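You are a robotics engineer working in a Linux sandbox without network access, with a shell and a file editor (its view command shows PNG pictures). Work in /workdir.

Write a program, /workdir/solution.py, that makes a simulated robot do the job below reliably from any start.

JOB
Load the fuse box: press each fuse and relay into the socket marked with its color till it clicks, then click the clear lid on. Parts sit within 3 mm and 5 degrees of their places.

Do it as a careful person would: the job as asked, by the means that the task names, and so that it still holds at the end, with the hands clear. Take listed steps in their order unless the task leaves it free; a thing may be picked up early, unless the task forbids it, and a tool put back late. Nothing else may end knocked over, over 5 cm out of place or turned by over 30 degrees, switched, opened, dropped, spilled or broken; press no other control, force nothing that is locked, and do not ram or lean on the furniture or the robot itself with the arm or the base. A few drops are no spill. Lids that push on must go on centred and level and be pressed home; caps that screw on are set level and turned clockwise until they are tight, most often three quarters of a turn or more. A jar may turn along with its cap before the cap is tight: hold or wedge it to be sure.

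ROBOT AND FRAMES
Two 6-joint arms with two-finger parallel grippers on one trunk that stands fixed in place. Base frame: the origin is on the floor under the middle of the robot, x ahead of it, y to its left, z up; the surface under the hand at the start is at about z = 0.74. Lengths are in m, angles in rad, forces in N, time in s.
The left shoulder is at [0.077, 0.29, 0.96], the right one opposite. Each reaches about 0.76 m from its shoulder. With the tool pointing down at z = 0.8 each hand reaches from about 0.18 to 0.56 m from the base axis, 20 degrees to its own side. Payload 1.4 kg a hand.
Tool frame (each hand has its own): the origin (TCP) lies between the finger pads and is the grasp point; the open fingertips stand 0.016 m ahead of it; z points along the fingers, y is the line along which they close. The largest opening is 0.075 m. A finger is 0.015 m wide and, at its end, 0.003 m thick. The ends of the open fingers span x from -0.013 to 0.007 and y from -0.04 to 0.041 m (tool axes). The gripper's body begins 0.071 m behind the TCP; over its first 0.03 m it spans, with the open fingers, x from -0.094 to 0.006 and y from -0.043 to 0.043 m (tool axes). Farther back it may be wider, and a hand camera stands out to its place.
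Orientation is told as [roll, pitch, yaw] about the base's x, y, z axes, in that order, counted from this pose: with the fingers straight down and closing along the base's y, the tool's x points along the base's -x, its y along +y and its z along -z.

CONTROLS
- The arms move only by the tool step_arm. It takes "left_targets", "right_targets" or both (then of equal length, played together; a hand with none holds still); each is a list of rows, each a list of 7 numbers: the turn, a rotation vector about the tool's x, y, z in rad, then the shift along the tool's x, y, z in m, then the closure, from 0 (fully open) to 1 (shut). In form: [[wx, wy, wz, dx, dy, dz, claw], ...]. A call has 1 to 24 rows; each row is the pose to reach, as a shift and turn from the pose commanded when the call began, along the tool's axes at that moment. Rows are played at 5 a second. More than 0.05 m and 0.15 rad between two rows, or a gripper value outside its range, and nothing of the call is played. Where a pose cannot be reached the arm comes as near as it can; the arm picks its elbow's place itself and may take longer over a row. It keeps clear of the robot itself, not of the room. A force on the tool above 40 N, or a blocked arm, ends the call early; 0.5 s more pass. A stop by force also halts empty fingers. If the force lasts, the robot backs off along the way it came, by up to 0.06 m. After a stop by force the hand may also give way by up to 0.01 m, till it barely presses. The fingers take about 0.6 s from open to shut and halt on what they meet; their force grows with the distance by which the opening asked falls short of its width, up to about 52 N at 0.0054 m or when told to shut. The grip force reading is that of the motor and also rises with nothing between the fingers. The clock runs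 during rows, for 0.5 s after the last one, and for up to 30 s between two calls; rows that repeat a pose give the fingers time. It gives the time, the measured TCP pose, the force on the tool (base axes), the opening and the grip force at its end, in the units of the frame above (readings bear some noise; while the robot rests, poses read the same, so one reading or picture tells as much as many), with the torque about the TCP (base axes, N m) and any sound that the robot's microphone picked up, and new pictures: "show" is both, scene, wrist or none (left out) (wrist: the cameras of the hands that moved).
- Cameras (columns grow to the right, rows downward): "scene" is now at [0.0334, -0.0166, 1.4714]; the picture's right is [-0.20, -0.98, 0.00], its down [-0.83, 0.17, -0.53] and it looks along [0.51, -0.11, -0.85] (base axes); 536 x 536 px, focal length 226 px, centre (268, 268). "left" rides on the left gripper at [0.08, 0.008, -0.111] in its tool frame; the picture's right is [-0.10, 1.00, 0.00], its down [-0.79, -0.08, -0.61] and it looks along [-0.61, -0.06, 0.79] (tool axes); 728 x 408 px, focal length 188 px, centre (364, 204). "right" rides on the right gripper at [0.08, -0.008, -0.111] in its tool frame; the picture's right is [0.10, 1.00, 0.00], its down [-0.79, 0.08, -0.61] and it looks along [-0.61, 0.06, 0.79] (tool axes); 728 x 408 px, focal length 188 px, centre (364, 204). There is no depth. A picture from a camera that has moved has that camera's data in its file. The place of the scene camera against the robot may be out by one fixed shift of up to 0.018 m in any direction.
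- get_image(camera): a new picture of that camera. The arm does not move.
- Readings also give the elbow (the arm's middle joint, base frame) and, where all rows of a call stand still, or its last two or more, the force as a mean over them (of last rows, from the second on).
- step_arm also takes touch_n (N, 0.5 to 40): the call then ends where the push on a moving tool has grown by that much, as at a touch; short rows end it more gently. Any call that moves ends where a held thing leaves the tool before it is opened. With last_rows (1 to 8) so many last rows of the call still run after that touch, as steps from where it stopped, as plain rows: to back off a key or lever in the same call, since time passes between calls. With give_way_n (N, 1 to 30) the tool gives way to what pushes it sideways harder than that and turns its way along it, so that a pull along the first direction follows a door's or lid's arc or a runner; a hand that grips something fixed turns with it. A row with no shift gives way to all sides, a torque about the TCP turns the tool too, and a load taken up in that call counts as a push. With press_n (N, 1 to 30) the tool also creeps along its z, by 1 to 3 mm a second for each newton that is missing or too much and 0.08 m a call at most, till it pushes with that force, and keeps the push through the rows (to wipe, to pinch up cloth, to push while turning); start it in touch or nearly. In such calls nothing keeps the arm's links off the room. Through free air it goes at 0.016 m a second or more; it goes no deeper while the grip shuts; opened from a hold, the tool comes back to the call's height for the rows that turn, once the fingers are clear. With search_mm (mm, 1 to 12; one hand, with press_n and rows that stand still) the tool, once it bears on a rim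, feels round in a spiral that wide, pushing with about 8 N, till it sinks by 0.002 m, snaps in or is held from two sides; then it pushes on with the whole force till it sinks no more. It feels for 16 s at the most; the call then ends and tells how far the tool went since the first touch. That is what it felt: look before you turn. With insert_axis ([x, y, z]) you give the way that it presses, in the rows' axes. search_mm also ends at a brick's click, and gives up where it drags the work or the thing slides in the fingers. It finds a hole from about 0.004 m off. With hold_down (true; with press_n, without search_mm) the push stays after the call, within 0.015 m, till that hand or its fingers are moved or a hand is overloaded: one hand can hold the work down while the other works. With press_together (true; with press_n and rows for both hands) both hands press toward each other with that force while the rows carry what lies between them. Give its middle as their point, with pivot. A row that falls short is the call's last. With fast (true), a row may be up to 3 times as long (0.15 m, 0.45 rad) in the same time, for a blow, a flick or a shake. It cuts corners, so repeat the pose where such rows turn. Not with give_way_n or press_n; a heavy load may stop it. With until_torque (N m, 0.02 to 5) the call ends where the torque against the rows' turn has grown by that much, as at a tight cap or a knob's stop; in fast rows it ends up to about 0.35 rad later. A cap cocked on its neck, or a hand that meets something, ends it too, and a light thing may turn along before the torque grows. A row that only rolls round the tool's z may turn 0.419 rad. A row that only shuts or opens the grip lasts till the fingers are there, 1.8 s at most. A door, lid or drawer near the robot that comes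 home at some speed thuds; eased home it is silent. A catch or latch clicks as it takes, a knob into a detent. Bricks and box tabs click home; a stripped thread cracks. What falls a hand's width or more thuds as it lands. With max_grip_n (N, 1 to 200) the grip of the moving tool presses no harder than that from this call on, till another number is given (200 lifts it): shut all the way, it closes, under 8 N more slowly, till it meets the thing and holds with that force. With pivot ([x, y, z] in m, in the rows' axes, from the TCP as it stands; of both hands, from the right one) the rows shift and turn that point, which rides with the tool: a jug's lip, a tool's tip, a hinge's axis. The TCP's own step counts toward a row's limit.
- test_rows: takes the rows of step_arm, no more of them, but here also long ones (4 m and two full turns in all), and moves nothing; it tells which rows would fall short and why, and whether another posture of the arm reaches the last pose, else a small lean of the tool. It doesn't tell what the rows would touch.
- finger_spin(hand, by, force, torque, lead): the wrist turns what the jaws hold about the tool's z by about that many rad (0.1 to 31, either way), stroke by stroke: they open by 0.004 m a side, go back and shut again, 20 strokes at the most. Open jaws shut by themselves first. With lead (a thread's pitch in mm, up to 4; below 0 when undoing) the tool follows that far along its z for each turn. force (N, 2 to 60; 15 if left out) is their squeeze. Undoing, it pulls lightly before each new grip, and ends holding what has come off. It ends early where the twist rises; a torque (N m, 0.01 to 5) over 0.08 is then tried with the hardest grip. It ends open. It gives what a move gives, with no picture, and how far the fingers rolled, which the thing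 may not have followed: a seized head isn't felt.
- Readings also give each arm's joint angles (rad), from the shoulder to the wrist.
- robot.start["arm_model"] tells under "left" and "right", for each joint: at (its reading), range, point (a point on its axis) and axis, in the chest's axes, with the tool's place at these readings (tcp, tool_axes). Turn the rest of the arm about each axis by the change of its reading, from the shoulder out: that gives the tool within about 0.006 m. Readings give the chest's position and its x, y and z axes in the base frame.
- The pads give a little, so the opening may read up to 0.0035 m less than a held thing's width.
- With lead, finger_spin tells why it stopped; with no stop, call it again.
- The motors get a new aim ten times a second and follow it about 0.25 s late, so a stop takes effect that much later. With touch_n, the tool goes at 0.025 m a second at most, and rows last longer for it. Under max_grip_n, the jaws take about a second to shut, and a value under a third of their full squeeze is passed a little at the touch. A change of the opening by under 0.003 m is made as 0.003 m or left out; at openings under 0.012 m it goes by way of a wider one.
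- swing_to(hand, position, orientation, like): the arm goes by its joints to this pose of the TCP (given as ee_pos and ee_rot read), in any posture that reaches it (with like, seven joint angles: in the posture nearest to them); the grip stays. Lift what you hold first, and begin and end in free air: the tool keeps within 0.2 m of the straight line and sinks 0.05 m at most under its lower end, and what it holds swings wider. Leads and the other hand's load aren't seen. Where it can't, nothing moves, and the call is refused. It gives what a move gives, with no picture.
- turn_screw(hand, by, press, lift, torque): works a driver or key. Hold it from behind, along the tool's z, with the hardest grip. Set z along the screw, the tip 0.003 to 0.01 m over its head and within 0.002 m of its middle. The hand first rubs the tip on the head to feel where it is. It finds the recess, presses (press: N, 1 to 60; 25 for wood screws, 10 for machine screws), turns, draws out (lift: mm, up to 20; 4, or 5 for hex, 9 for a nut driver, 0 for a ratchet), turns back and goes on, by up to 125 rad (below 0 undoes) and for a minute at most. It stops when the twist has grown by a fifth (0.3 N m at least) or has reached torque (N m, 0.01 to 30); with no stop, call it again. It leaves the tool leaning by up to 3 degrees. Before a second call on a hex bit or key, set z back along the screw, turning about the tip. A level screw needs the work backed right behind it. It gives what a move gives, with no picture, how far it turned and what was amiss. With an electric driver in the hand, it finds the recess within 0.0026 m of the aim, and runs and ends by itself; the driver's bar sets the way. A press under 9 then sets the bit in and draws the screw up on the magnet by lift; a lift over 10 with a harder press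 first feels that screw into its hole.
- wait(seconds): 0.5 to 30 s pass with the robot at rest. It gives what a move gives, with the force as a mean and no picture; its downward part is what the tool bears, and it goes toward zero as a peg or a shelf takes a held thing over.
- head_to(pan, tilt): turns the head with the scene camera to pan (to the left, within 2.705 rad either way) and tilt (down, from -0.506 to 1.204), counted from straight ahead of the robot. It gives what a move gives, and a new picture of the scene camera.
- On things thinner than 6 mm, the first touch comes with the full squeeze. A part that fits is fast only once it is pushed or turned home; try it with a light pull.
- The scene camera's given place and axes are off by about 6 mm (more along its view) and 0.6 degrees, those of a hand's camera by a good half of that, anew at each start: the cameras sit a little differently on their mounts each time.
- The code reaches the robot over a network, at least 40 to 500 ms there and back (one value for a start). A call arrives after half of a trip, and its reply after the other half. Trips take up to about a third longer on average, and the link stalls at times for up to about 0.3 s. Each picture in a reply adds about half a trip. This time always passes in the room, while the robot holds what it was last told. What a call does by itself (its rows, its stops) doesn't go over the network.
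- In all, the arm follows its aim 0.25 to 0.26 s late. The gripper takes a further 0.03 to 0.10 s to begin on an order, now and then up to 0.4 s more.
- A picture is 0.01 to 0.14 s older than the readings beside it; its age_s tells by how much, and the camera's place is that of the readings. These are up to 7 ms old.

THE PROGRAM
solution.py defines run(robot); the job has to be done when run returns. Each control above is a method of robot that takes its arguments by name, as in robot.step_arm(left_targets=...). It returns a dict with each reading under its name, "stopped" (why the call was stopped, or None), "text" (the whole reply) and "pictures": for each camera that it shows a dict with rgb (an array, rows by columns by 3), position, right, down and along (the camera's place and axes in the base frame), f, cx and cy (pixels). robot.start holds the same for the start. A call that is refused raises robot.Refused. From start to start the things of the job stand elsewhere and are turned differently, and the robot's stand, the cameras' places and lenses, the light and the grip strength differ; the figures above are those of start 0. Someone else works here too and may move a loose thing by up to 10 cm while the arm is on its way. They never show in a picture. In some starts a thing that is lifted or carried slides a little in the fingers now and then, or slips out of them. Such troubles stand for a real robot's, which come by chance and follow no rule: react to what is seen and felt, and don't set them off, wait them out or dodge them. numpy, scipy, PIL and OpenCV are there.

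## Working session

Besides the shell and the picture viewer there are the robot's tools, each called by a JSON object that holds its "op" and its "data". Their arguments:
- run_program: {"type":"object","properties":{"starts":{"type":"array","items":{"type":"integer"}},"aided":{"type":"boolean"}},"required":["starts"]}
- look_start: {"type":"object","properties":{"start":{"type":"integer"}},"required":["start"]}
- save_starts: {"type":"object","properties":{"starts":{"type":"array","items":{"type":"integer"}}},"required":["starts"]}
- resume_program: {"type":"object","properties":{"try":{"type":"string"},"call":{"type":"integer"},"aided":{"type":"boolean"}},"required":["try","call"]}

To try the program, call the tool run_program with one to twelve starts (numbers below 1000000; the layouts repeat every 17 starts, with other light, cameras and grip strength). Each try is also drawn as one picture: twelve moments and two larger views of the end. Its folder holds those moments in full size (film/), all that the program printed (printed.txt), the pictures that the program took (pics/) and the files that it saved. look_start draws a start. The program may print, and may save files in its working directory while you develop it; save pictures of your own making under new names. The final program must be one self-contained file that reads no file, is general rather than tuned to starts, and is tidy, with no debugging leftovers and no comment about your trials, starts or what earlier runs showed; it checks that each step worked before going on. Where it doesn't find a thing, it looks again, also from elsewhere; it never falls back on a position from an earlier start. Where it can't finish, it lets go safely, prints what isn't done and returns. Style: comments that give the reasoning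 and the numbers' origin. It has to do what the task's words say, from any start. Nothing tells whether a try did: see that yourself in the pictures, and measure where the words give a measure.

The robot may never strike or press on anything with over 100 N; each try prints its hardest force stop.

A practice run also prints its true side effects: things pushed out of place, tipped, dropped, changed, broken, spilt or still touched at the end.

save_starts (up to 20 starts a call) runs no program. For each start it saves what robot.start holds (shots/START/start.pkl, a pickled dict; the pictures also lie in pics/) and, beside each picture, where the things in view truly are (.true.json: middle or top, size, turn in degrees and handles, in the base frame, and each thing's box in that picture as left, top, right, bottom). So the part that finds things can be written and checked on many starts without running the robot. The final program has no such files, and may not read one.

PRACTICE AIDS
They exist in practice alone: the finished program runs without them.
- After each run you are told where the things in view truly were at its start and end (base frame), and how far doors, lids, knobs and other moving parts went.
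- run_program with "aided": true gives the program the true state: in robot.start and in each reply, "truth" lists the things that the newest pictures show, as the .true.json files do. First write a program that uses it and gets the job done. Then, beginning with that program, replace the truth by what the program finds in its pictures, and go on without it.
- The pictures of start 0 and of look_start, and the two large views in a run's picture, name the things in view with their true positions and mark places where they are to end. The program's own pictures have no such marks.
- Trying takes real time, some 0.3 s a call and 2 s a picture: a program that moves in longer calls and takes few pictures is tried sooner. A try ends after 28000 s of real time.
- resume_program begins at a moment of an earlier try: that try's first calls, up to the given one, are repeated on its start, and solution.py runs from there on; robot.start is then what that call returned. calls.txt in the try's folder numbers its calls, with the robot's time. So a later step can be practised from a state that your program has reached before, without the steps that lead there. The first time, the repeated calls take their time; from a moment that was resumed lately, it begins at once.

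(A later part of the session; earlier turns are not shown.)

View /workdir/v/a.png

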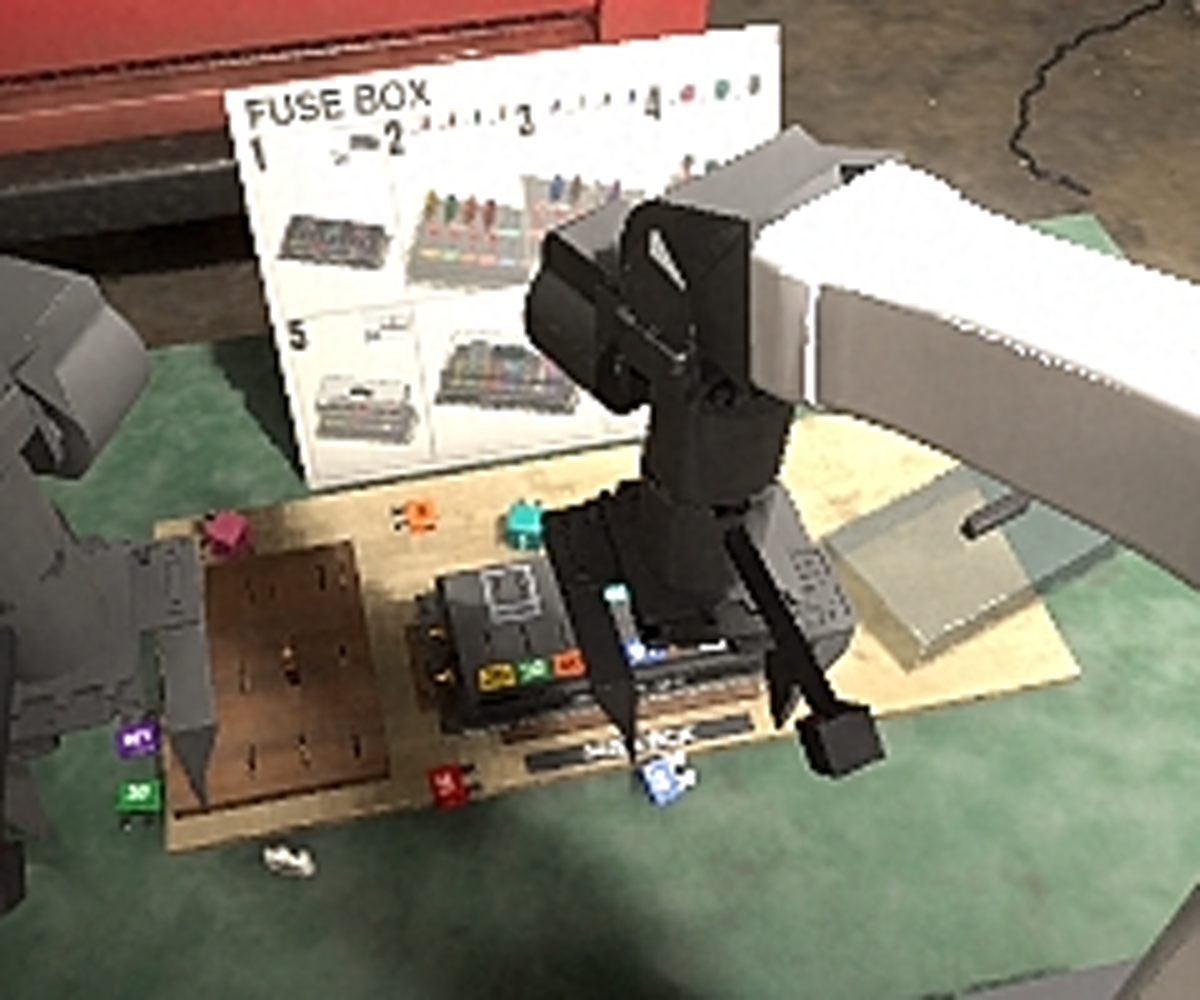

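View /workdir/v/b.png

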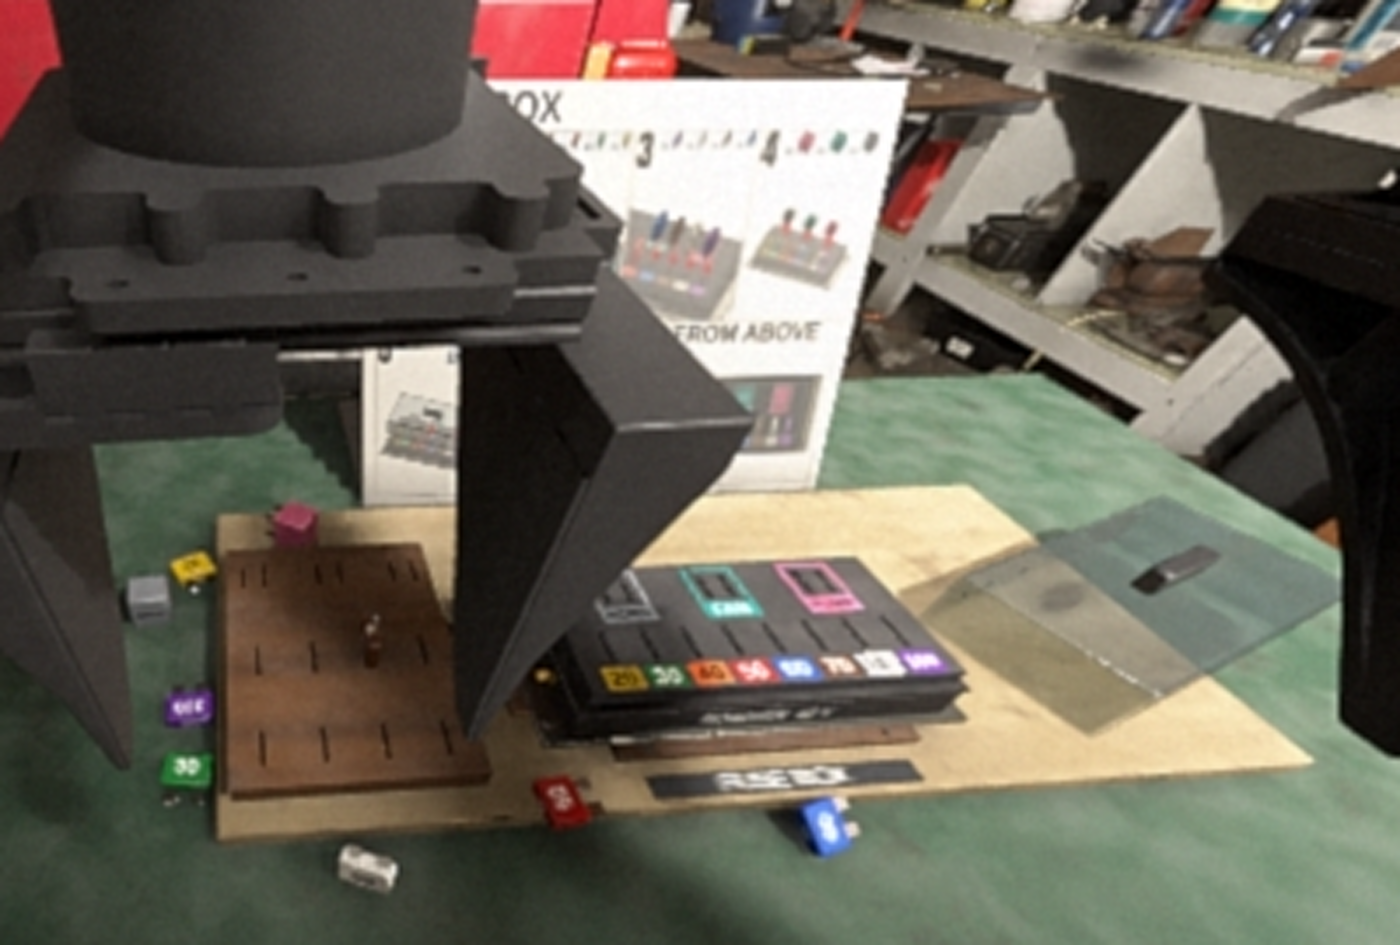

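```bash
cd /workdir; cat > /tmp/k.py <<'EOF'
import pickle, numpy as np
from scipy.spatial.transform import Rotation as Rot
np.set_printoptions(precision=4,suppress=True)
for s in [0,1,2,5]:
  st=pickle.load(open(f'shots/{s}/start.pkl','rb'))
  print(s, st['chest position'], st['head pan, tilt'], [ (c,p['f'],p['rgb'].shape) for c,p in st['pictures'].items()])
  for h in ['left','right']:
    m=st['arm_model'][h]
    P=np.array(m['point']);A=np.array(m['axis']);q=np.array(m['at'])
    T=np.eye(4);T[:3,:3]=np.array(m['tool_axes']).T;T[:3,3]=m['tcp']
    # zero pose
    q0=np.array([0,0,0,np.pi/2,np.pi/2,np.pi/2,0])
    M=np.eye(4);pts=[];axs=[]
    for i in range(7):
        pts.append(M[:3,:3]@P[i]+M[:3,3]);axs.append(M[:3,:3]@A[i])
        E=np.eye(4);E[:3,:3]=Rot.from_rotvec(A[i]*(q0[i]-q[i])).as_matrix();E[:3,3]=P[i]-E[:3,:3]@P[i]
        M=M@E
    T0=M@T
    if s==0: print(h,np.c_[pts,axs],T0,sep='\n')
    else: print(h,T0[:3,3],pts[0],pts[4])
    R=Rot.from_euler('xyz',st[h+'_ee_rot']).as_matrix()@np.diag([-1,1,-1])
    p=st['pictures'][h]
    print('  cam in tool',R.T@(p['position']-st[h+'_ee_pos']),R.T@p['right'],R.T@p['along'])
EOF
python3 /tmp/k.py
cat > solution.py <<'EOF'
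import os, sys, time, pickle
import numpy as np
from scipy.spatial.transform import Rotation as Rot
def run(robot):
    print(os.getcwd(), sys.path, os.path.exists('/workdir/shots'), os.cpu_count(), sys.version)
    print([a for a in dir(robot) if not a.startswith('_')])
    log=[]
    def go(h,p,r,pic=True):
        t=time.time()
        try:
            o=robot.swing_to(hand=h,position=p,orientation=r)
        except robot.Refused as e:
            print('refused',e); return
        print(h,p,r,'->',o[h+'_ee_pos'],o[h+'_ee_rot'],o[h+'_force'],o['t'],o['stopped'],round(time.time()-t,2))
        if pic:
            t=time.time()
            i=robot.get_image(camera=h); print('pic',round(time.time()-t,2), list(i.keys()))
            log.append((o,i))
    go('right',[0.47,-0.18,0.90],[0,0,0])
    print(log[-1][0]['text']); print(log[-1][1]['text'])
    go('right',[0.52,-0.18,0.83],[0,-0.3,0])
    go('right',[0.58,-0.14,0.84],[0,-0.6,0])
    go('right',[0.68,-0.14,0.86],[0,-0.9,0])
    go('right',[0.52,-0.45,0.89],[0,-0.2,0])
    go('right',[0.43,-0.19,0.80],[0,0,0])
    go('right',[0.35,-0.3,0.95],[0,0,0],False)
    go('left',[0.42,0.09,0.80],[0,0,0])
    go('left',[0.49,0.19,0.79],[0,0,0])
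    go('left',[0.62,0.19,0.80],[0,-0.7,0])
    go('left',[0.68,0.10,0.83],[0,-0.9,0])
    pickle.dump(log,open('log.pkl','wb'))
EOF
```

```text
0 [0.0001, -0.0, 0.9601] [-0.206, 1.018] [('scene', 226.1, (536, 536, 3)), ('right', 188.5, (408, 728, 3)), ('left', 188.5, (408, 728, 3))]
left
[[ 0.06    0.3    -0.0409  0.      0.     -1.    ]
 [ 0.08    0.3     0.     -0.0001  1.      0.    ]
 [ 0.08    0.3     0.      0.      0.      0.    ]
 [ 0.08    0.3     0.2639 -0.0001  1.     -0.    ]
 [ 0.325   0.3     0.324  -0.0001  1.     -0.    ]
 [ 0.3646  0.3     0.2499  1.      0.     -0.0001]
 [ 0.325   0.3     0.2146  0.0001  0.      1.    ]]
[[-1.     -0.0001 -0.0001  0.281 ]
 [-0.0002  1.     -0.      0.3   ]
 [ 0.0001 -0.     -1.      0.0836]
 [ 0.      0.      0.      1.    ]]
  cam in tool [ 0.08    0.0071 -0.1103] [-0.0971  0.9953 -0.0016] [-0.6072 -0.058   0.7925]
right
[[ 0.06   -0.3    -0.0409  0.      0.      1.    ]
 [ 0.0799 -0.3     0.      0.      1.      0.    ]
 [ 0.0799 -0.3     0.      0.      0.      0.    ]
 [ 0.08   -0.3     0.264   0.      1.     -0.    ]
 [ 0.325  -0.3     0.324   0.      1.     -0.    ]
 [ 0.3645 -0.3     0.25   -1.     -0.      0.0001]
 [ 0.325  -0.3     0.2147 -0.0001  0.0001 -1.    ]]
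[[-1.      0.     -0.0001  0.281 ]
 [ 0.0001  1.      0.0001 -0.2999]
 [ 0.0001  0.0001 -1.      0.0837]
 [ 0.      0.      0.      1.    ]]
  cam in tool [ 0.0806 -0.0088 -0.1107] [ 0.0978  0.9953 -0.0009] [-0.609   0.0606  0.7908]
1 [0.0, 0.0001, 0.9599] [-0.281, 0.871] [('scene', 210.8, (536, 536, 3)), ('right', 188.5, (408, 728, 3)), ('left', 188.5, (408, 728, 3))]
left [0.281  0.3    0.0837] [ 0.06    0.3    -0.0409] [0.3249 0.3    0.324 ]
  cam in tool [ 0.0793  0.0076 -0.11  ] [-0.0995  0.9951  0.0006] [-0.6082 -0.0613  0.7914]
right [ 0.281  -0.3     0.0837] [ 0.06   -0.3    -0.0409] [ 0.325 -0.3    0.324]
  cam in tool [ 0.08   -0.0088 -0.1108] [ 0.0952  0.9954 -0.0002] [-0.61    0.0586  0.7903]
2 [-0.0, 0.0001, 0.9601] [0.012, 1.019] [('scene', 238.8, (536, 536, 3)), ('right', 188.5, (408, 728, 3)), ('left', 188.5, (408, 728, 3))]
left [0.281  0.3    0.0837] [ 0.06    0.3    -0.0409] [0.3251 0.3    0.324 ]
  cam in tool [ 0.0795  0.008  -0.1099] [-0.0974  0.9953  0.0004] [-0.6085 -0.0599  0.7913]
right [ 0.281  -0.2999  0.0837] [ 0.06   -0.3    -0.0409] [ 0.3251 -0.2999  0.324 ]
  cam in tool [ 0.0799 -0.0085 -0.1108] [0.0976 0.9952 0.0004] [-0.6094  0.0594  0.7906]
5 [0.0, -0.0001, 0.96] [-0.195, 1.009] [('scene', 254.0, (536, 536, 3)), ('right', 188.5, (408, 728, 3)), ('left', 188.5, (408, 728, 3))]
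left [0.281  0.3001 0.0837] [ 0.06    0.3    -0.0409] [0.325  0.3    0.3241]
  cam in tool [ 0.081   0.0076 -0.11  ] [-0.0981  0.9952 -0.0008] [-0.6083 -0.0593  0.7915]
right [ 0.281  -0.3     0.0837] [ 0.06   -0.3    -0.0409] [ 0.325  -0.2999  0.324 ]
  cam in tool [ 0.0809 -0.0071 -0.111 ] [ 0.0967  0.9954 -0.001 ] [-0.609   0.0599  0.7909]
```

{"op": "run_program", "data": {"starts": [0], "aided": true}}

```text
start 0: the program ran to its end; ended at 13 s after 21 calls; force stops 2, the hardest at 40 N; side effects: none; picture: runs/003_start0/film.png
truly, at the start (base frame, m): yellow maxi fuse middle [0.632, 0.178, 0.744], turned -154.0 degrees; green maxi fuse middle [0.441, 0.18, 0.744], turned 172.0 degrees; orange maxi fuse middle [0.651, -0.052, 0.759], turned 92.0 degrees; red maxi fuse middle [0.402, -0.043, 0.759], turned -167.0 degrees; blue maxi fuse middle [0.38, -0.193, 0.751], turned -164.0 degrees; brown maxi fuse middle [0.515, 0.058, 0.774], turned -90.0 degrees; white maxi fuse middle [0.372, 0.079, 0.757], turned 154.0 degrees; purple maxi fuse middle [0.501, 0.179, 0.744], turned 3.0 degrees; horn relay middle [0.597, 0.21, 0.754], turned 96.0 degrees; fan relay middle [0.617, -0.14, 0.769], turned -25.0 degrees; pump relay middle [0.656, 0.1, 0.769], turned 68.0 degrees; fuse box lid middle [0.516, -0.486, 0.786], turned 109.0 degrees; black fuse panel middle [0.505, -0.18, 0.775], turned -90.0 degrees; fuse box parts board middle [0.545, -0.18, 0.754], turned -90.0 degrees
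truly, at the end (base frame, m): yellow maxi fuse middle [0.632, 0.178, 0.744], turned -154.0 degrees; green maxi fuse middle [0.441, 0.18, 0.744], turned 172.0 degrees; orange maxi fuse middle [0.651, -0.052, 0.759], turned 92.0 degrees; red maxi fuse middle [0.402, -0.043, 0.759], turned -167.0 degrees; blue maxi fuse middle [0.374, -0.194, 0.744], turned -132.0 degrees; brown maxi fuse middle [0.515, 0.058, 0.774], turned -90.0 degrees; white maxi fuse middle [0.372, 0.079, 0.757], turned 154.0 degrees; purple maxi fuse middle [0.501, 0.179, 0.744], turned 3.0 degrees; horn relay middle [0.597, 0.21, 0.754], turned 96.0 degrees; fan relay middle [0.617, -0.14, 0.769], turned -25.0 degrees; pump relay middle [0.656, 0.101, 0.769], turned 68.0 degrees; fuse box lid middle [0.516, -0.486, 0.786], turned 109.0 degrees; black fuse panel middle [0.504, -0.179, 0.775], turned -90.0 degrees; fuse box parts board middle [0.545, -0.18, 0.754], turned -90.0 degrees; fuse box leaflet middle [0.81, -0.18, 0.873], turned -90.0 degrees
, 0.536]
left_elbow: [0.136, 0.2539, 1.2151]
right_ee_pos: [0.472, -0.1774, 0.9034]
right_ee_rot: [0.012, -0.019, -0.005]
right_force: [-8.1, -0.8, -0.9]
right_ft_torque: [0.03, -0.08, -0.02]
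right_width: 0.075
right_grip_force: 0.0
right_joint angles: [0.26, 0.829, 0.0, 0.958, 1.333, 1.564, 0.265]
right_elbow: [0.2669, -0.245, 1.1379]
chest position: [0.0001, -0.0, 0.9601]
chest axes: [[1.0, 0.0, 0.0], [0.0, 1.0, 0.0], [0.0, 0.0, 1.0]]
head pan, tilt: [-0.206, 1.018]
taken
right [0.52, -0.18, 0.83] [0, -0.3, 0] -> [0.5161, -0.1777, 0.8185] [0.007, -0.265, -0.005] [4.1, 1.5, -0.3] 2.4 None 0.87
pic 1.21 ['stopped', 'text', 'taken', 'truth', 'pictures']
right [0.58, -0.14, 0.84] [0, -0.6, 0] -> [0.5768, -0.1407, 0.8323] [-0.004, -0.578, 0.007] [-0.3, -1.2, -0.5] 3.4 None 0.97
pic 1.01 ['stopped', 'text', 'taken', 'truth', 'pictures']
right [0.68, -0.14, 0.86] [0, -0.9, 0] -> [0.6771, -0.1365, 0.8649] [0.019, -0.899, -0.01] [-7.5, -2.3, -0.7] 4.5 None 0.74
pic 0.87 ['stopped', 'text', 'taken', 'truth', 'pictures']
right [0.52, -0.45, 0.89] [0, -0.2, 0] -> [0.5164, -0.456, 0.8767] [-0.007, -0.173, -0.012] [-2.4, 1.4, -1.7] 5.7 None 1.31
pic 1.19 ['stopped', 'text', 'taken', 'truth', 'pictures']
right [0.43, -0.19, 0.8] [0, 0, 0] -> [0.4514, -0.1941, 0.8125] [-0.014, -0.07, 0.017] [-0.7, 0.4, 0.0] 7.5 stopped (right hand): the force on the tool passed its limit at 40 N (the readings are from after the stop); the commanded pose is now the measured one 2.02
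pic 0.76 ['stopped', 'text', 'taken', 'truth', 'pictures']
right [0.35, -0.3, 0.95] [0, 0, 0] -> [0.3533, -0.3015, 0.9505] [-0.011, -0.016, 0.0] [2.6, 0.1, 0.8] 8.7 None 1.54
left [0.42, 0.09, 0.8] [0, 0, 0] -> [0.4148, 0.0919, 0.8001] [0.012, 0.009, 0.0] [-1.1, -0.1, 0.4] 9.8 None 0.92
pic 0.67 ['stopped', 'text', 'taken', 'truth', 'pictures']
left [0.49, 0.19, 0.79] [0, 0, 0] -> [0.4934, 0.1941, 0.7943] [0.007, -0.019, 0.014] [-5.2, 1.7, 1.1] 10.9 None 1.13
pic 1.04 ['stopped', 'text', 'taken', 'truth', 'pictures']
left [0.62, 0.19, 0.8] [0, -0.7, 0] -> [0.518, 0.1914, 0.7848] [-0.005, -0.138, -0.002] [-0.1, 0.6, 0.7] 12.1 stopped (left hand): the force on the tool passed its limit at 40 N (the readings are from after the stop); the commanded pose is now the measured one 1.27
pic 0.8 ['stopped', 'text', 'taken', 'truth', 'pictures']
left [0.68, 0.1, 0.83] [0, -0.9, 0] -> [0.6786, 0.1002, 0.835] [0.0, -0.901, -0.009] [-6.4, 3.3, -0.2] 13.3 None 1.59
pic 0.86 ['stopped', 'text', 'taken', 'truth', 'pictures']
```

```bash
cd /workdir; head -c 900 runs/003_start0/printed.txt; ls runs/003_start0 runs/003_start0/pics; head -c 1200 runs/003_start0/calls.txt
cat > mont.py <<'EOF'
import sys, cv2, numpy as np
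def mont(files,out,crop=None,s=1,cols=2,rot=True):
    ims=[]
    for f in files:
        a=cv2.imread(f) if isinstance(f,str) else f[:,:,::-1]
        if crop: a=a[crop[1]:crop[3],crop[0]:crop[2]]
        if rot: a=a[::-1,::-1]
        ims.append(cv2.resize(a,None,fx=s,fy=s,interpolation=cv2.INTER_CUBIC))
    while len(ims)%cols: ims.append(ims[0]*0)
    cv2.imwrite(out,np.vstack([np.hstack(ims[i:i+cols]) for i in range(0,len(ims),cols)]))
EOF
python3 -c "
from mont import *; import glob
f=sorted(glob.glob('runs/003_start0/pics/*right.png')); print(f)
mont(f[-6:-2],'v/a.png',crop=(130,20,600,290),s=2)
"
```

```text
['Refused', 'start']
right [0.47, -0.18, 0.9] [0, 0, 0] -> [0.472, -0.1774, 0.9034] [0.012, -0.019, -0.005] [-8.1, -0.8, -0.9] 1.3 None 1.46
pic 0.91 ['stopped', 'text', 'taken', 'truth', 'pictures']
t: 1.3
left_ee_pos: [0.3115, 0.1263, 0.9854]
left_ee_rot: [0.003, -0.013, -0.002]
left_force: [0.3, 1.1, -0.1]
left_ft_torque: [0.0, 0.02, 0.03]
left_width: 0.075
left_grip_force: 0.0
left_joint angles: [0.536, 0.264, 0.0, 1.50runs/003_start0:
calls.txt
film
film.png
log.pkl
pics
printed.txt
solution.py

runs/003_start0/pics:
000_left.json
000_left.png
000_right.json
000_right.png
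000_scene.json
000_scene.png
002_right.json
002_right.png
004_right.json
004_right.png
006_right.json
006_right.png
008_right.json
008_right.png
011_right.json
011_right.png
013_right.json
013_right.png
016_left.json
016_left.png
019_left.json
019_left.png
021_left.json
021_left.png
023_left.json
023_left.png
1 1.3 s swing_to
2 1.3 s get_image
3 2.4 s swing_to
4 2.5 s get_image
5 3.4 s swing_to
6 3.5 s get_image
7 4.5 s swing_to
8 4.5 s get_image
9 5.7 s swing_to
10 6.0 s get_image
11 7.5 s swing_to
12 7.5 s get_image
13 8.7 s swing_to
14 9.8 s swing_to
15 9.9 s get_image
16 10.9 s swing_to
17 11.1 s get_image
18 12.1 s swing_to
19 12.2 s get_image
20 13.3 s swing_to
21 13.3 s get_image
['runs/003_start0/pics/000_right.png', 'runs/003_start0/pics/002_right.png', 'runs/003_start0/pics/004_right.png', 'runs/003_start0/pics/006_right.png', 'runs/003_start0/pics/008_right.png', 'runs/003_start0/pics/011_right.png', 'runs/003_start0/pics/013_right.png']
```

View /workdir/v/a.png

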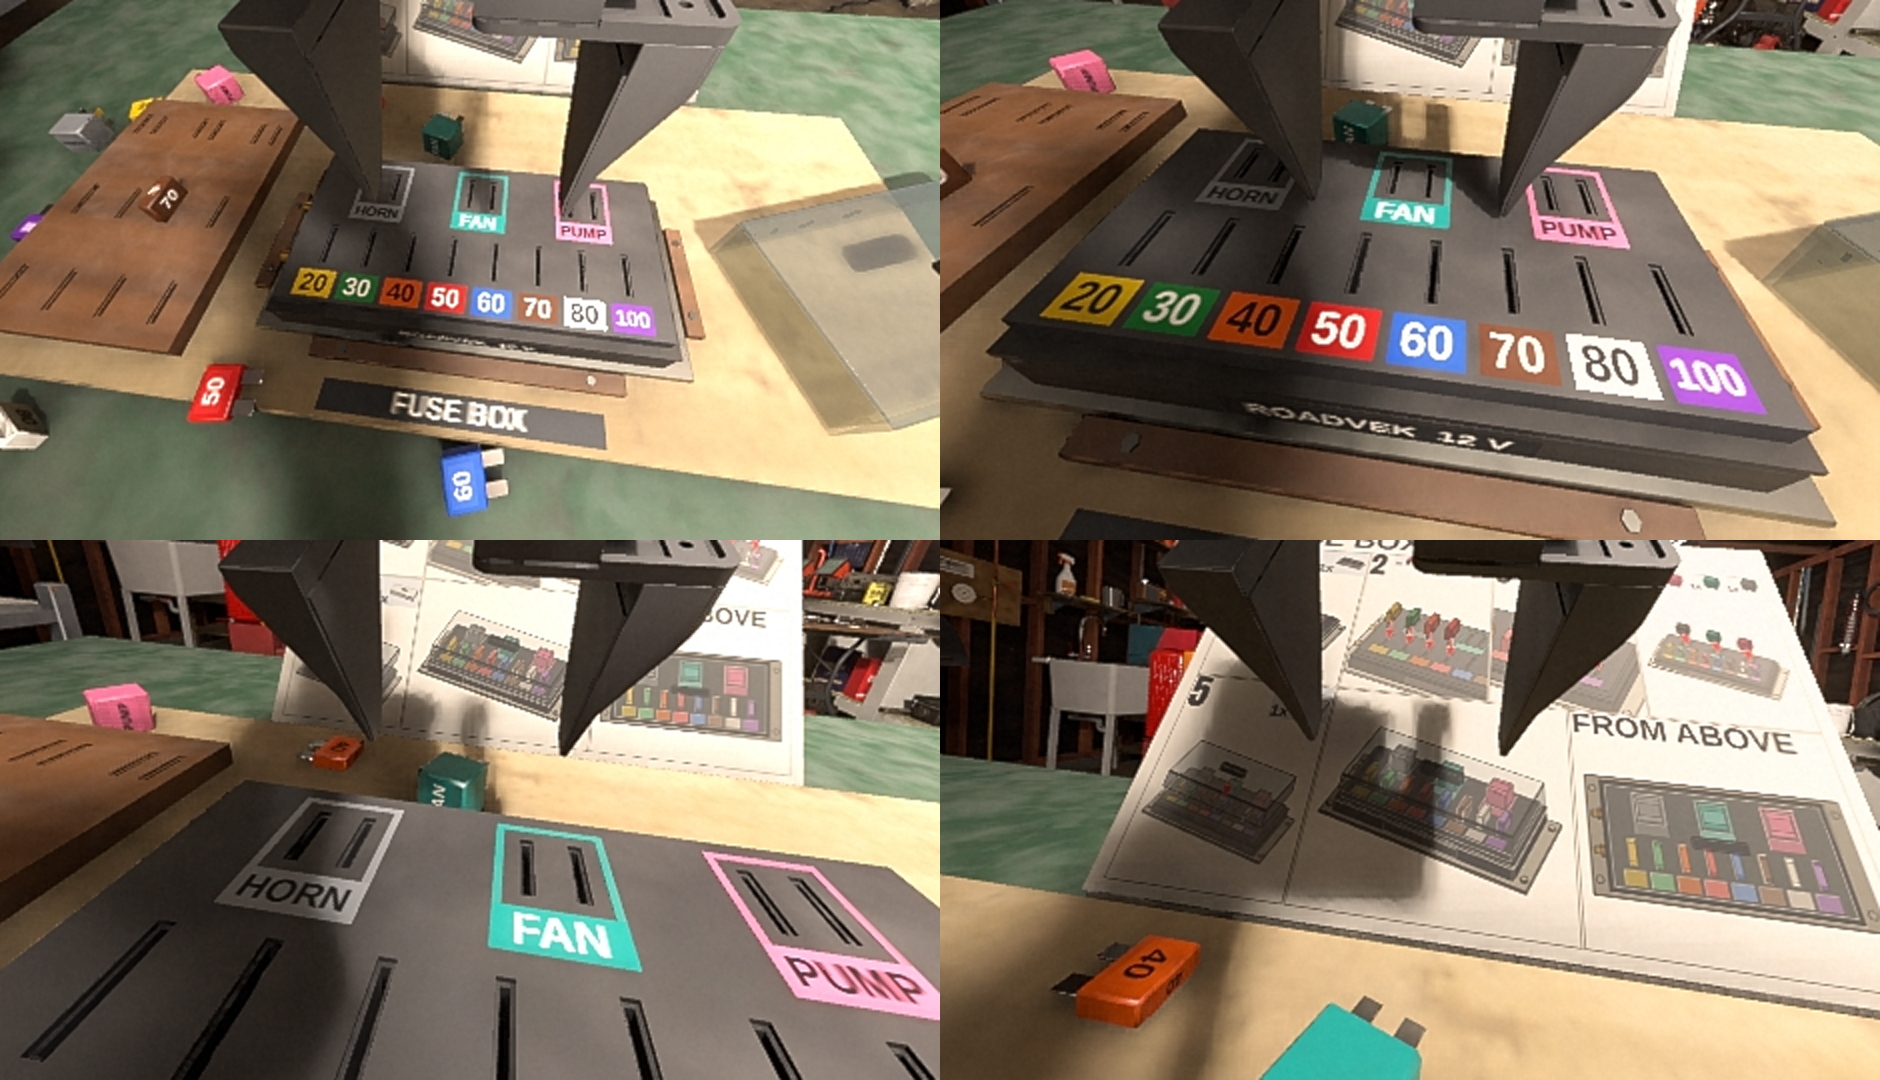

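```bash
cd /workdir; python3 -c "
from mont import *; import glob
f=sorted(glob.glob('runs/003_start0/pics/*left.png'))[1:]+['runs/003_start0/pics/011_right.png','runs/003_start0/pics/013_right.png']
mont([f[1],f[2],f[3],f[4]],'v/a.png',crop=(130,0,600,270),s=2)
"
```

```text
(no output)
```

View /workdir/v/a.png

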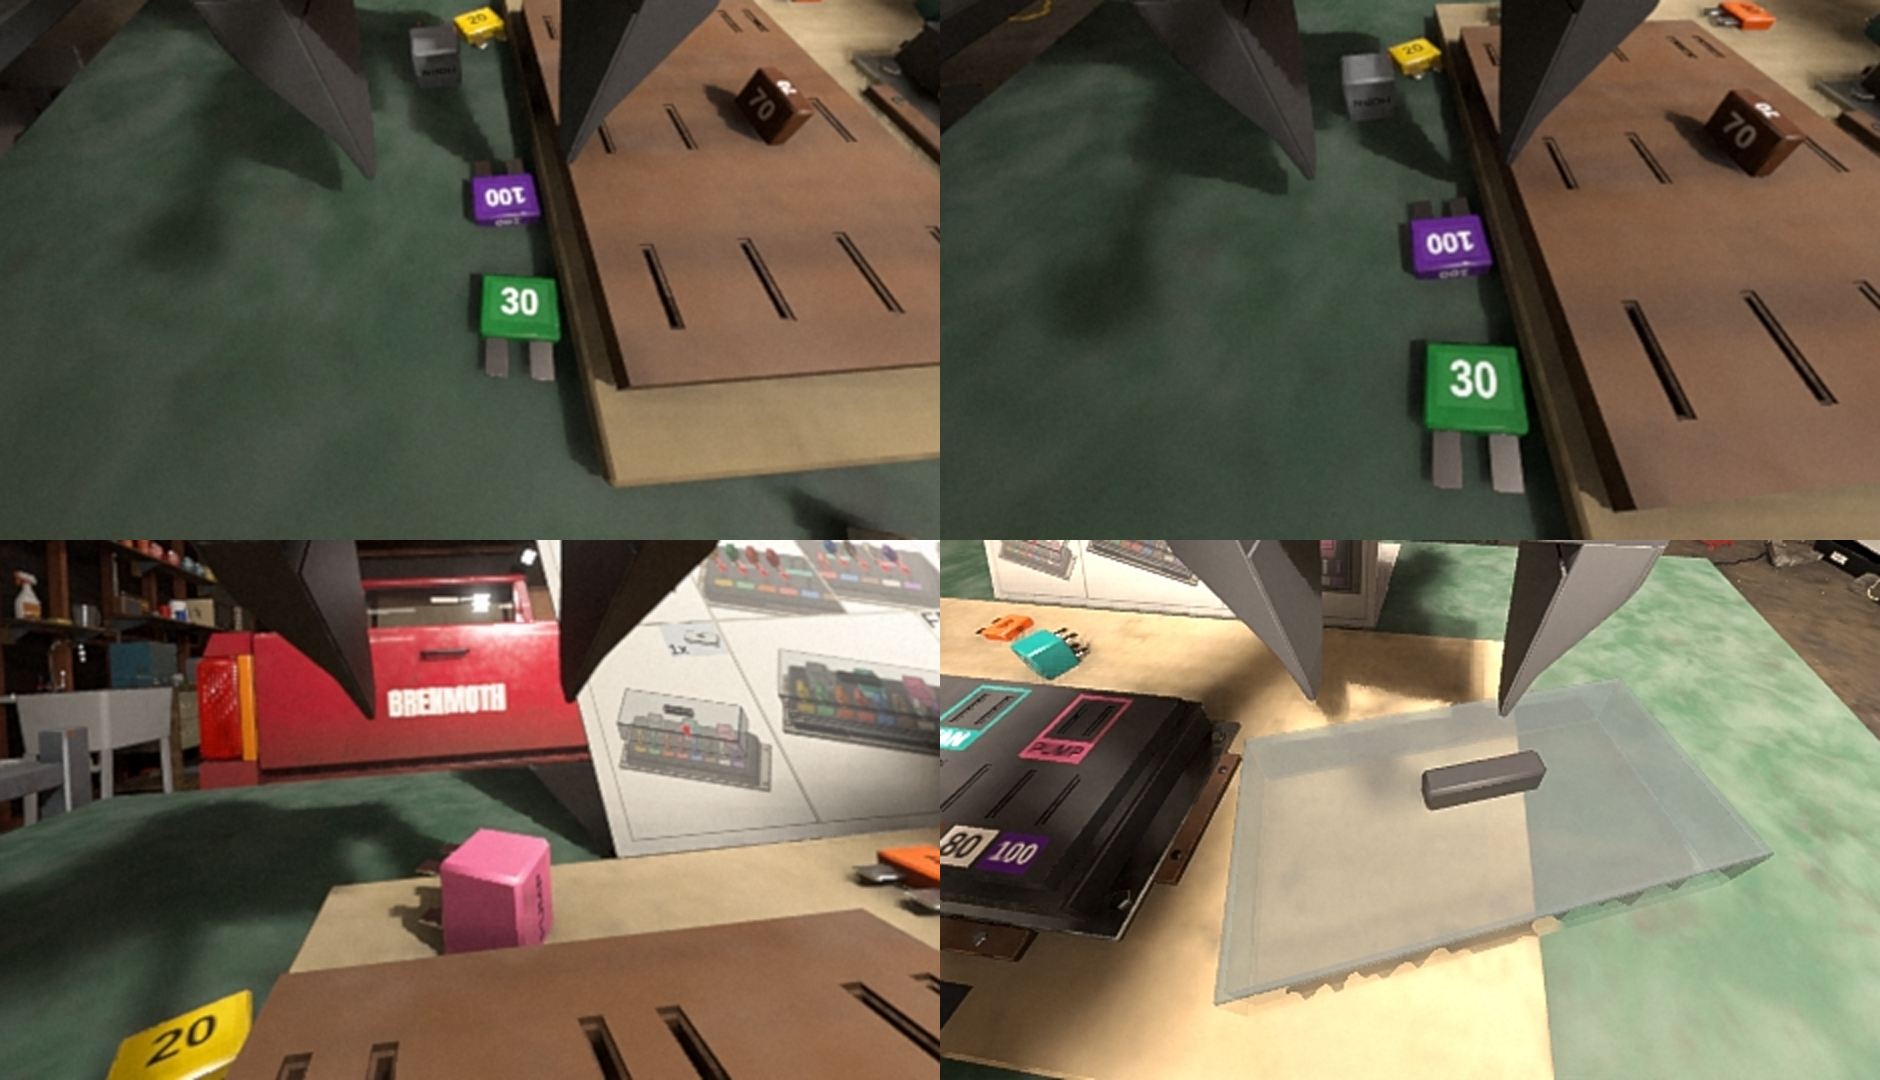

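View /workdir/runs/003_start0/film.png

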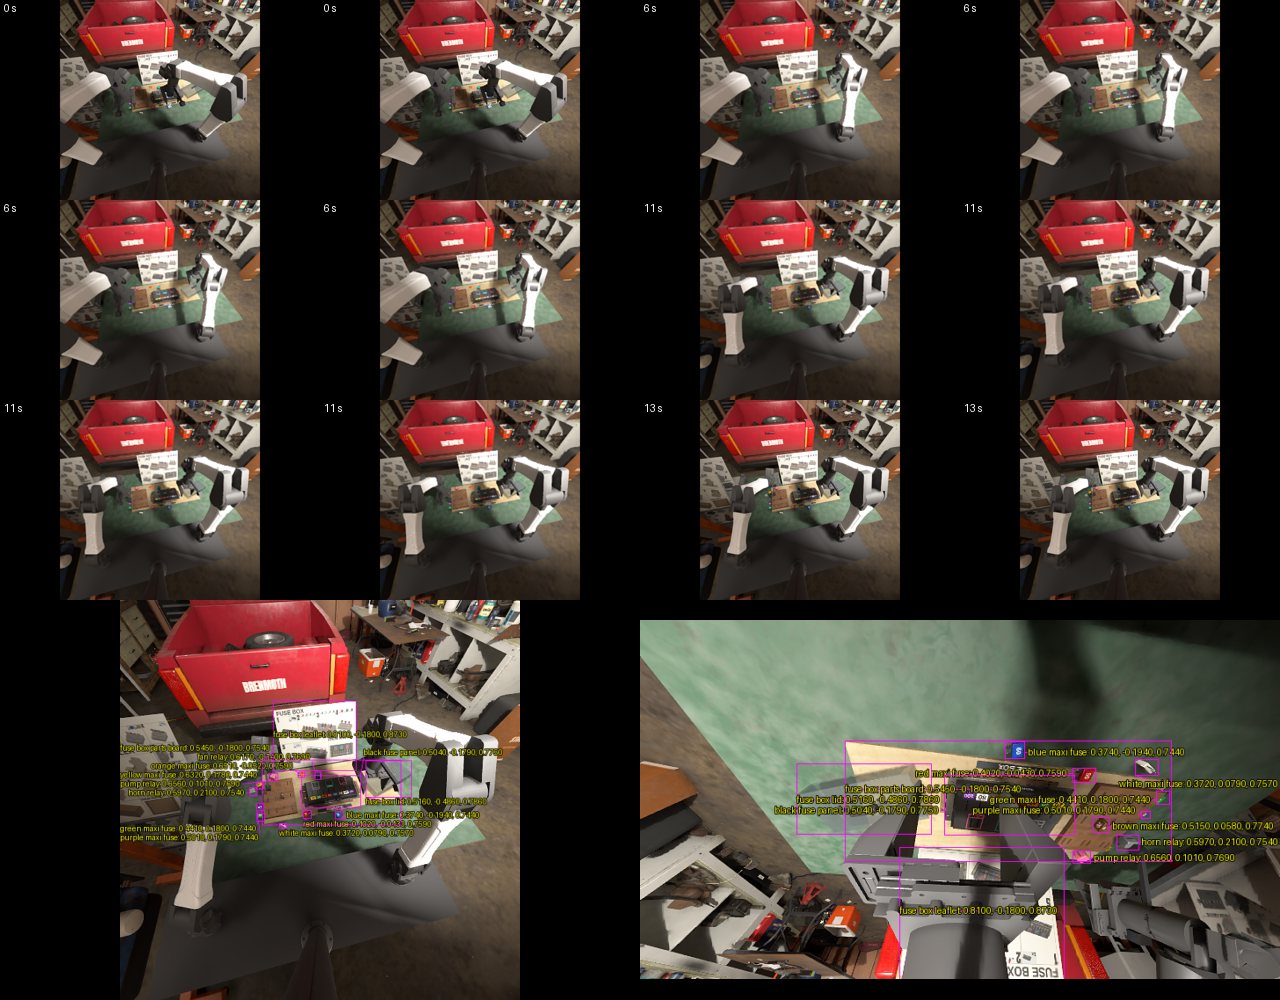

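```bash
cd /workdir
cat > kin.py <<'EOF'
import numpy as np
from scipy.spatial.transform import Rotation as Rot
D=np.diag([-1.,1,-1])
BASE={'left':np.array([.06,.3,.96]),'right':np.array([.06,-.3,.96])}
L1=.264; L2=np.hypot(.245,.06); BEND=np.arctan2(.06,.245); L3=.074; TOOL=np.array([.044,0,.1663])
LO=np.array([-2.58,-1.536,.24,-1.536,-1.536,-2.059]); HI=np.array([2.58,2.059,3.054,1.536,1.536,2.059])
def rot(axis,a):
    a=np.asarray(a,float); c,s=np.cos(a),np.sin(a); R=np.zeros(a.shape+(3,3))
    i,j=(axis+1)%3,(axis+2)%3
    R[...,axis,axis]=1;R[...,i,i]=c;R[...,j,j]=c;R[...,i,j]=-s;R[...,j,i]=s
    return R
def pose(R,p):
    R=np.asarray(R,float);p=np.asarray(p,float)
    T=np.zeros(np.broadcast_shapes(R.shape[:-2],p.shape[:-1])+(4,4));T[...,:3,:3]=R;T[...,:3,3]=p;T[...,3,3]=1
    return T
def inv(T):
    Rt=np.swapaxes(T[...,:3,:3],-1,-2)
    return pose(Rt,-(Rt@T[...,:3,3:])[...,0])
def fk(h,q):
    q=np.asarray(q,float);a1,a2,a3,a4,a5,a6=np.moveaxis(q,-1,0)
    f=a2+a3-BEND;ph=a2+a3+a4-np.pi
    r=.02+L1*np.sin(a2)+L2*np.sin(f)-L3*np.sin(ph);z=L1*np.cos(a2)+L2*np.cos(f)-L3*np.cos(ph)
    R=rot(2,a1)@rot(1,ph)@rot(0,a5)@rot(2,a6)@D
    return pose(R,BASE[h]+np.stack([r*np.cos(a1),r*np.sin(a1),z],-1)+R@TOOL)
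def ik(h,T):
    R=T[...,:3,:3];W=T[...,:3,3]-R@TOOL-BASE[h]
    a1=np.arctan2(W[...,1],W[...,0]);M=rot(2,-a1)@R@D
    a5=-np.arcsin(np.clip(M[...,1,2],-1,1));ph=np.arctan2(M[...,0,2],M[...,2,2]);a6=np.arctan2(M[...,1,0],M[...,1,1])
    r=np.hypot(W[...,0],W[...,1])-.02+L3*np.sin(ph);z=W[...,2]+L3*np.cos(ph)
    c=(r*r+z*z-L1**2-L2**2)/(2*L1*L2);e=np.arccos(np.clip(c,-1,1))
    a2=np.arctan2(r,z)-np.arctan2(L2*np.sin(e),L1+L2*np.cos(e));a3=np.where(c>1,BEND-(c-1),e+BEND)
    return np.stack([a1,a2,a3,ph+np.pi-a2-a3,a5,a6],-1)
def margin(q): return np.minimum(q-LO,HI-q).min(-1)
def rpy(p,r): return pose(Rot.from_euler('xyz',r).as_matrix()@D,p)
def read(o,h): return rpy(o[h+'_ee_pos'],o[h+'_ee_rot'])
def to_rpy(T): return Rot.from_matrix(T[:3,:3]@D).as_euler('xyz')
def campose(p): 
    R=np.c_[p['right'],p['down'],p['along']];u,_,v=np.linalg.svd(R)
    return pose(u@v,p['position'])
def vec(T): return np.r_[Rot.from_matrix(T[:3,:3]).as_rotvec(),T[:3,3]]
def unvec(v): return pose(Rot.from_rotvec(v[:3]).as_matrix(),v[3:6])
class Arm:
    def __init__(s,robot,h,log):
        s.r=robot;s.h=h;s.log=log;s.claw=0.
        T=read(robot.start,h)
        s.last=robot.swing_to(hand=h,position=list(T[:3,3]),orientation=list(to_rpy(T)));s.cmd=T
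    def play(s,poses,claw=None,**kw):
        if claw is not None: s.claw=claw
        o=None
        for i in range(0,len(poses),24):
            ch=poses[i:i+24];rows=[[float(x) for x in vec(inv(s.cmd)@T)]+[s.claw] for T in ch]
            o=s.r.step_arm(**{s.h+'_targets':rows},**kw);s.cmd=ch[-1];s.last=o
            s.log.append(dict(h=s.h,path=ch,o=o))
            if o['stopped']:
                print('STOP',o['stopped'])
                if 'now the measured' in o['stopped']: s.cmd=read(o,s.h)
                break
        return o
    def goq(s,q,hold=0,speed=1,**kw):
        q0=ik(s.h,s.cmd);n=1
        while True:
            P=fk(s.h,q0+np.linspace(0,1,n+1)[:,None]*(q-q0))
            d=np.array([vec(inv(P[i])@P[i+1]) for i in range(n)])
            if np.linalg.norm(d[:,:3],axis=1).max()<.14*speed and np.linalg.norm(d[:,3:],axis=1).max()<.045*speed: break
            n+=1
        return s.play(list(P[1:])+[P[-1]]*hold,**kw)
    def go(s,T,**kw): return s.goq(ik(s.h,T),**kw)
    def look(s,cam=None):
        o=s.r.get_image(camera=cam or s.h);s.log.append(dict(h=s.h,pic=o,o=s.last,cmd=s.cmd));return o
EOF
cat > solution.py <<'EOF'
import sys,pickle; sys.path.insert(0,'/workdir')
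from kin import *
def run(robot):
    log=[];rng=np.random.default_rng(1)
    arms={h:Arm(robot,h,log) for h in ('left','right')}
    py=[t for t in robot.start['truth'] if 'panel' in t['name']][0]['centre'][1]
    for h in ('right','left'):
        a=arms[h];o=arms['left' if h=='right' else 'right']
        o.goq(np.array([.3 if o.h=='left' else -.3,.1,1.5,1.3,0,0]))
        C=inv(read(robot.start,h))@campose(robot.start['pictures'][h])
        n=0
        while n<22:
            yaw=rng.uniform(-2,2);R=Rot.from_rotvec([rng.uniform(-.7,.7),rng.uniform(-.7,.1),0]).as_matrix()@rot(2,yaw)@D
            T=pose(R,[rng.uniform(.38,.62),py+rng.uniform(-.12,.25),rng.uniform(.88,.97)])
            q=ik(h,T)
            if margin(q)<.12 or q[2]<.55: continue
            c=T@C
            if c[2,3]<.92 or (T@[-.094,0,-.071,1])[2]<.9: continue
            ok=True
            for dy in (-.09,.09):
                x=inv(c)@[.47,py+dy,.795,1];u=x[:2]/x[2]*188.5+[364,204]
                if x[2]<.05 or not(60<u[0]<670 and 20<u[1]<185): ok=False
            if not ok: continue
            n+=1
            a.go(T,hold=1);a.look()
    pickle.dump(log,open('log.pkl','wb'))
    print('done')
EOF
python3 -c "
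from kin import *;import pickle
st=pickle.load(open('shots/0/start.pkl','rb'))
for h in BASE: T=read(st,h);q=ik(h,T);print(q.round(3),st[h+'_joint angles'],np.abs(fk(h,q)-T).max())"
```

```text
[-0.537  0.263  1.504  1.366  0.009  0.535] [0.538, 0.264, 0.0, 1.501, 1.368, 1.58, 0.536] 3.3306690738754696e-16
[ 0.457  0.123  1.673  1.331  0.012 -0.457] [0.456, 0.124, 0.0, 1.672, 1.332, 1.559, 0.456] 3.469446951953614e-16
```

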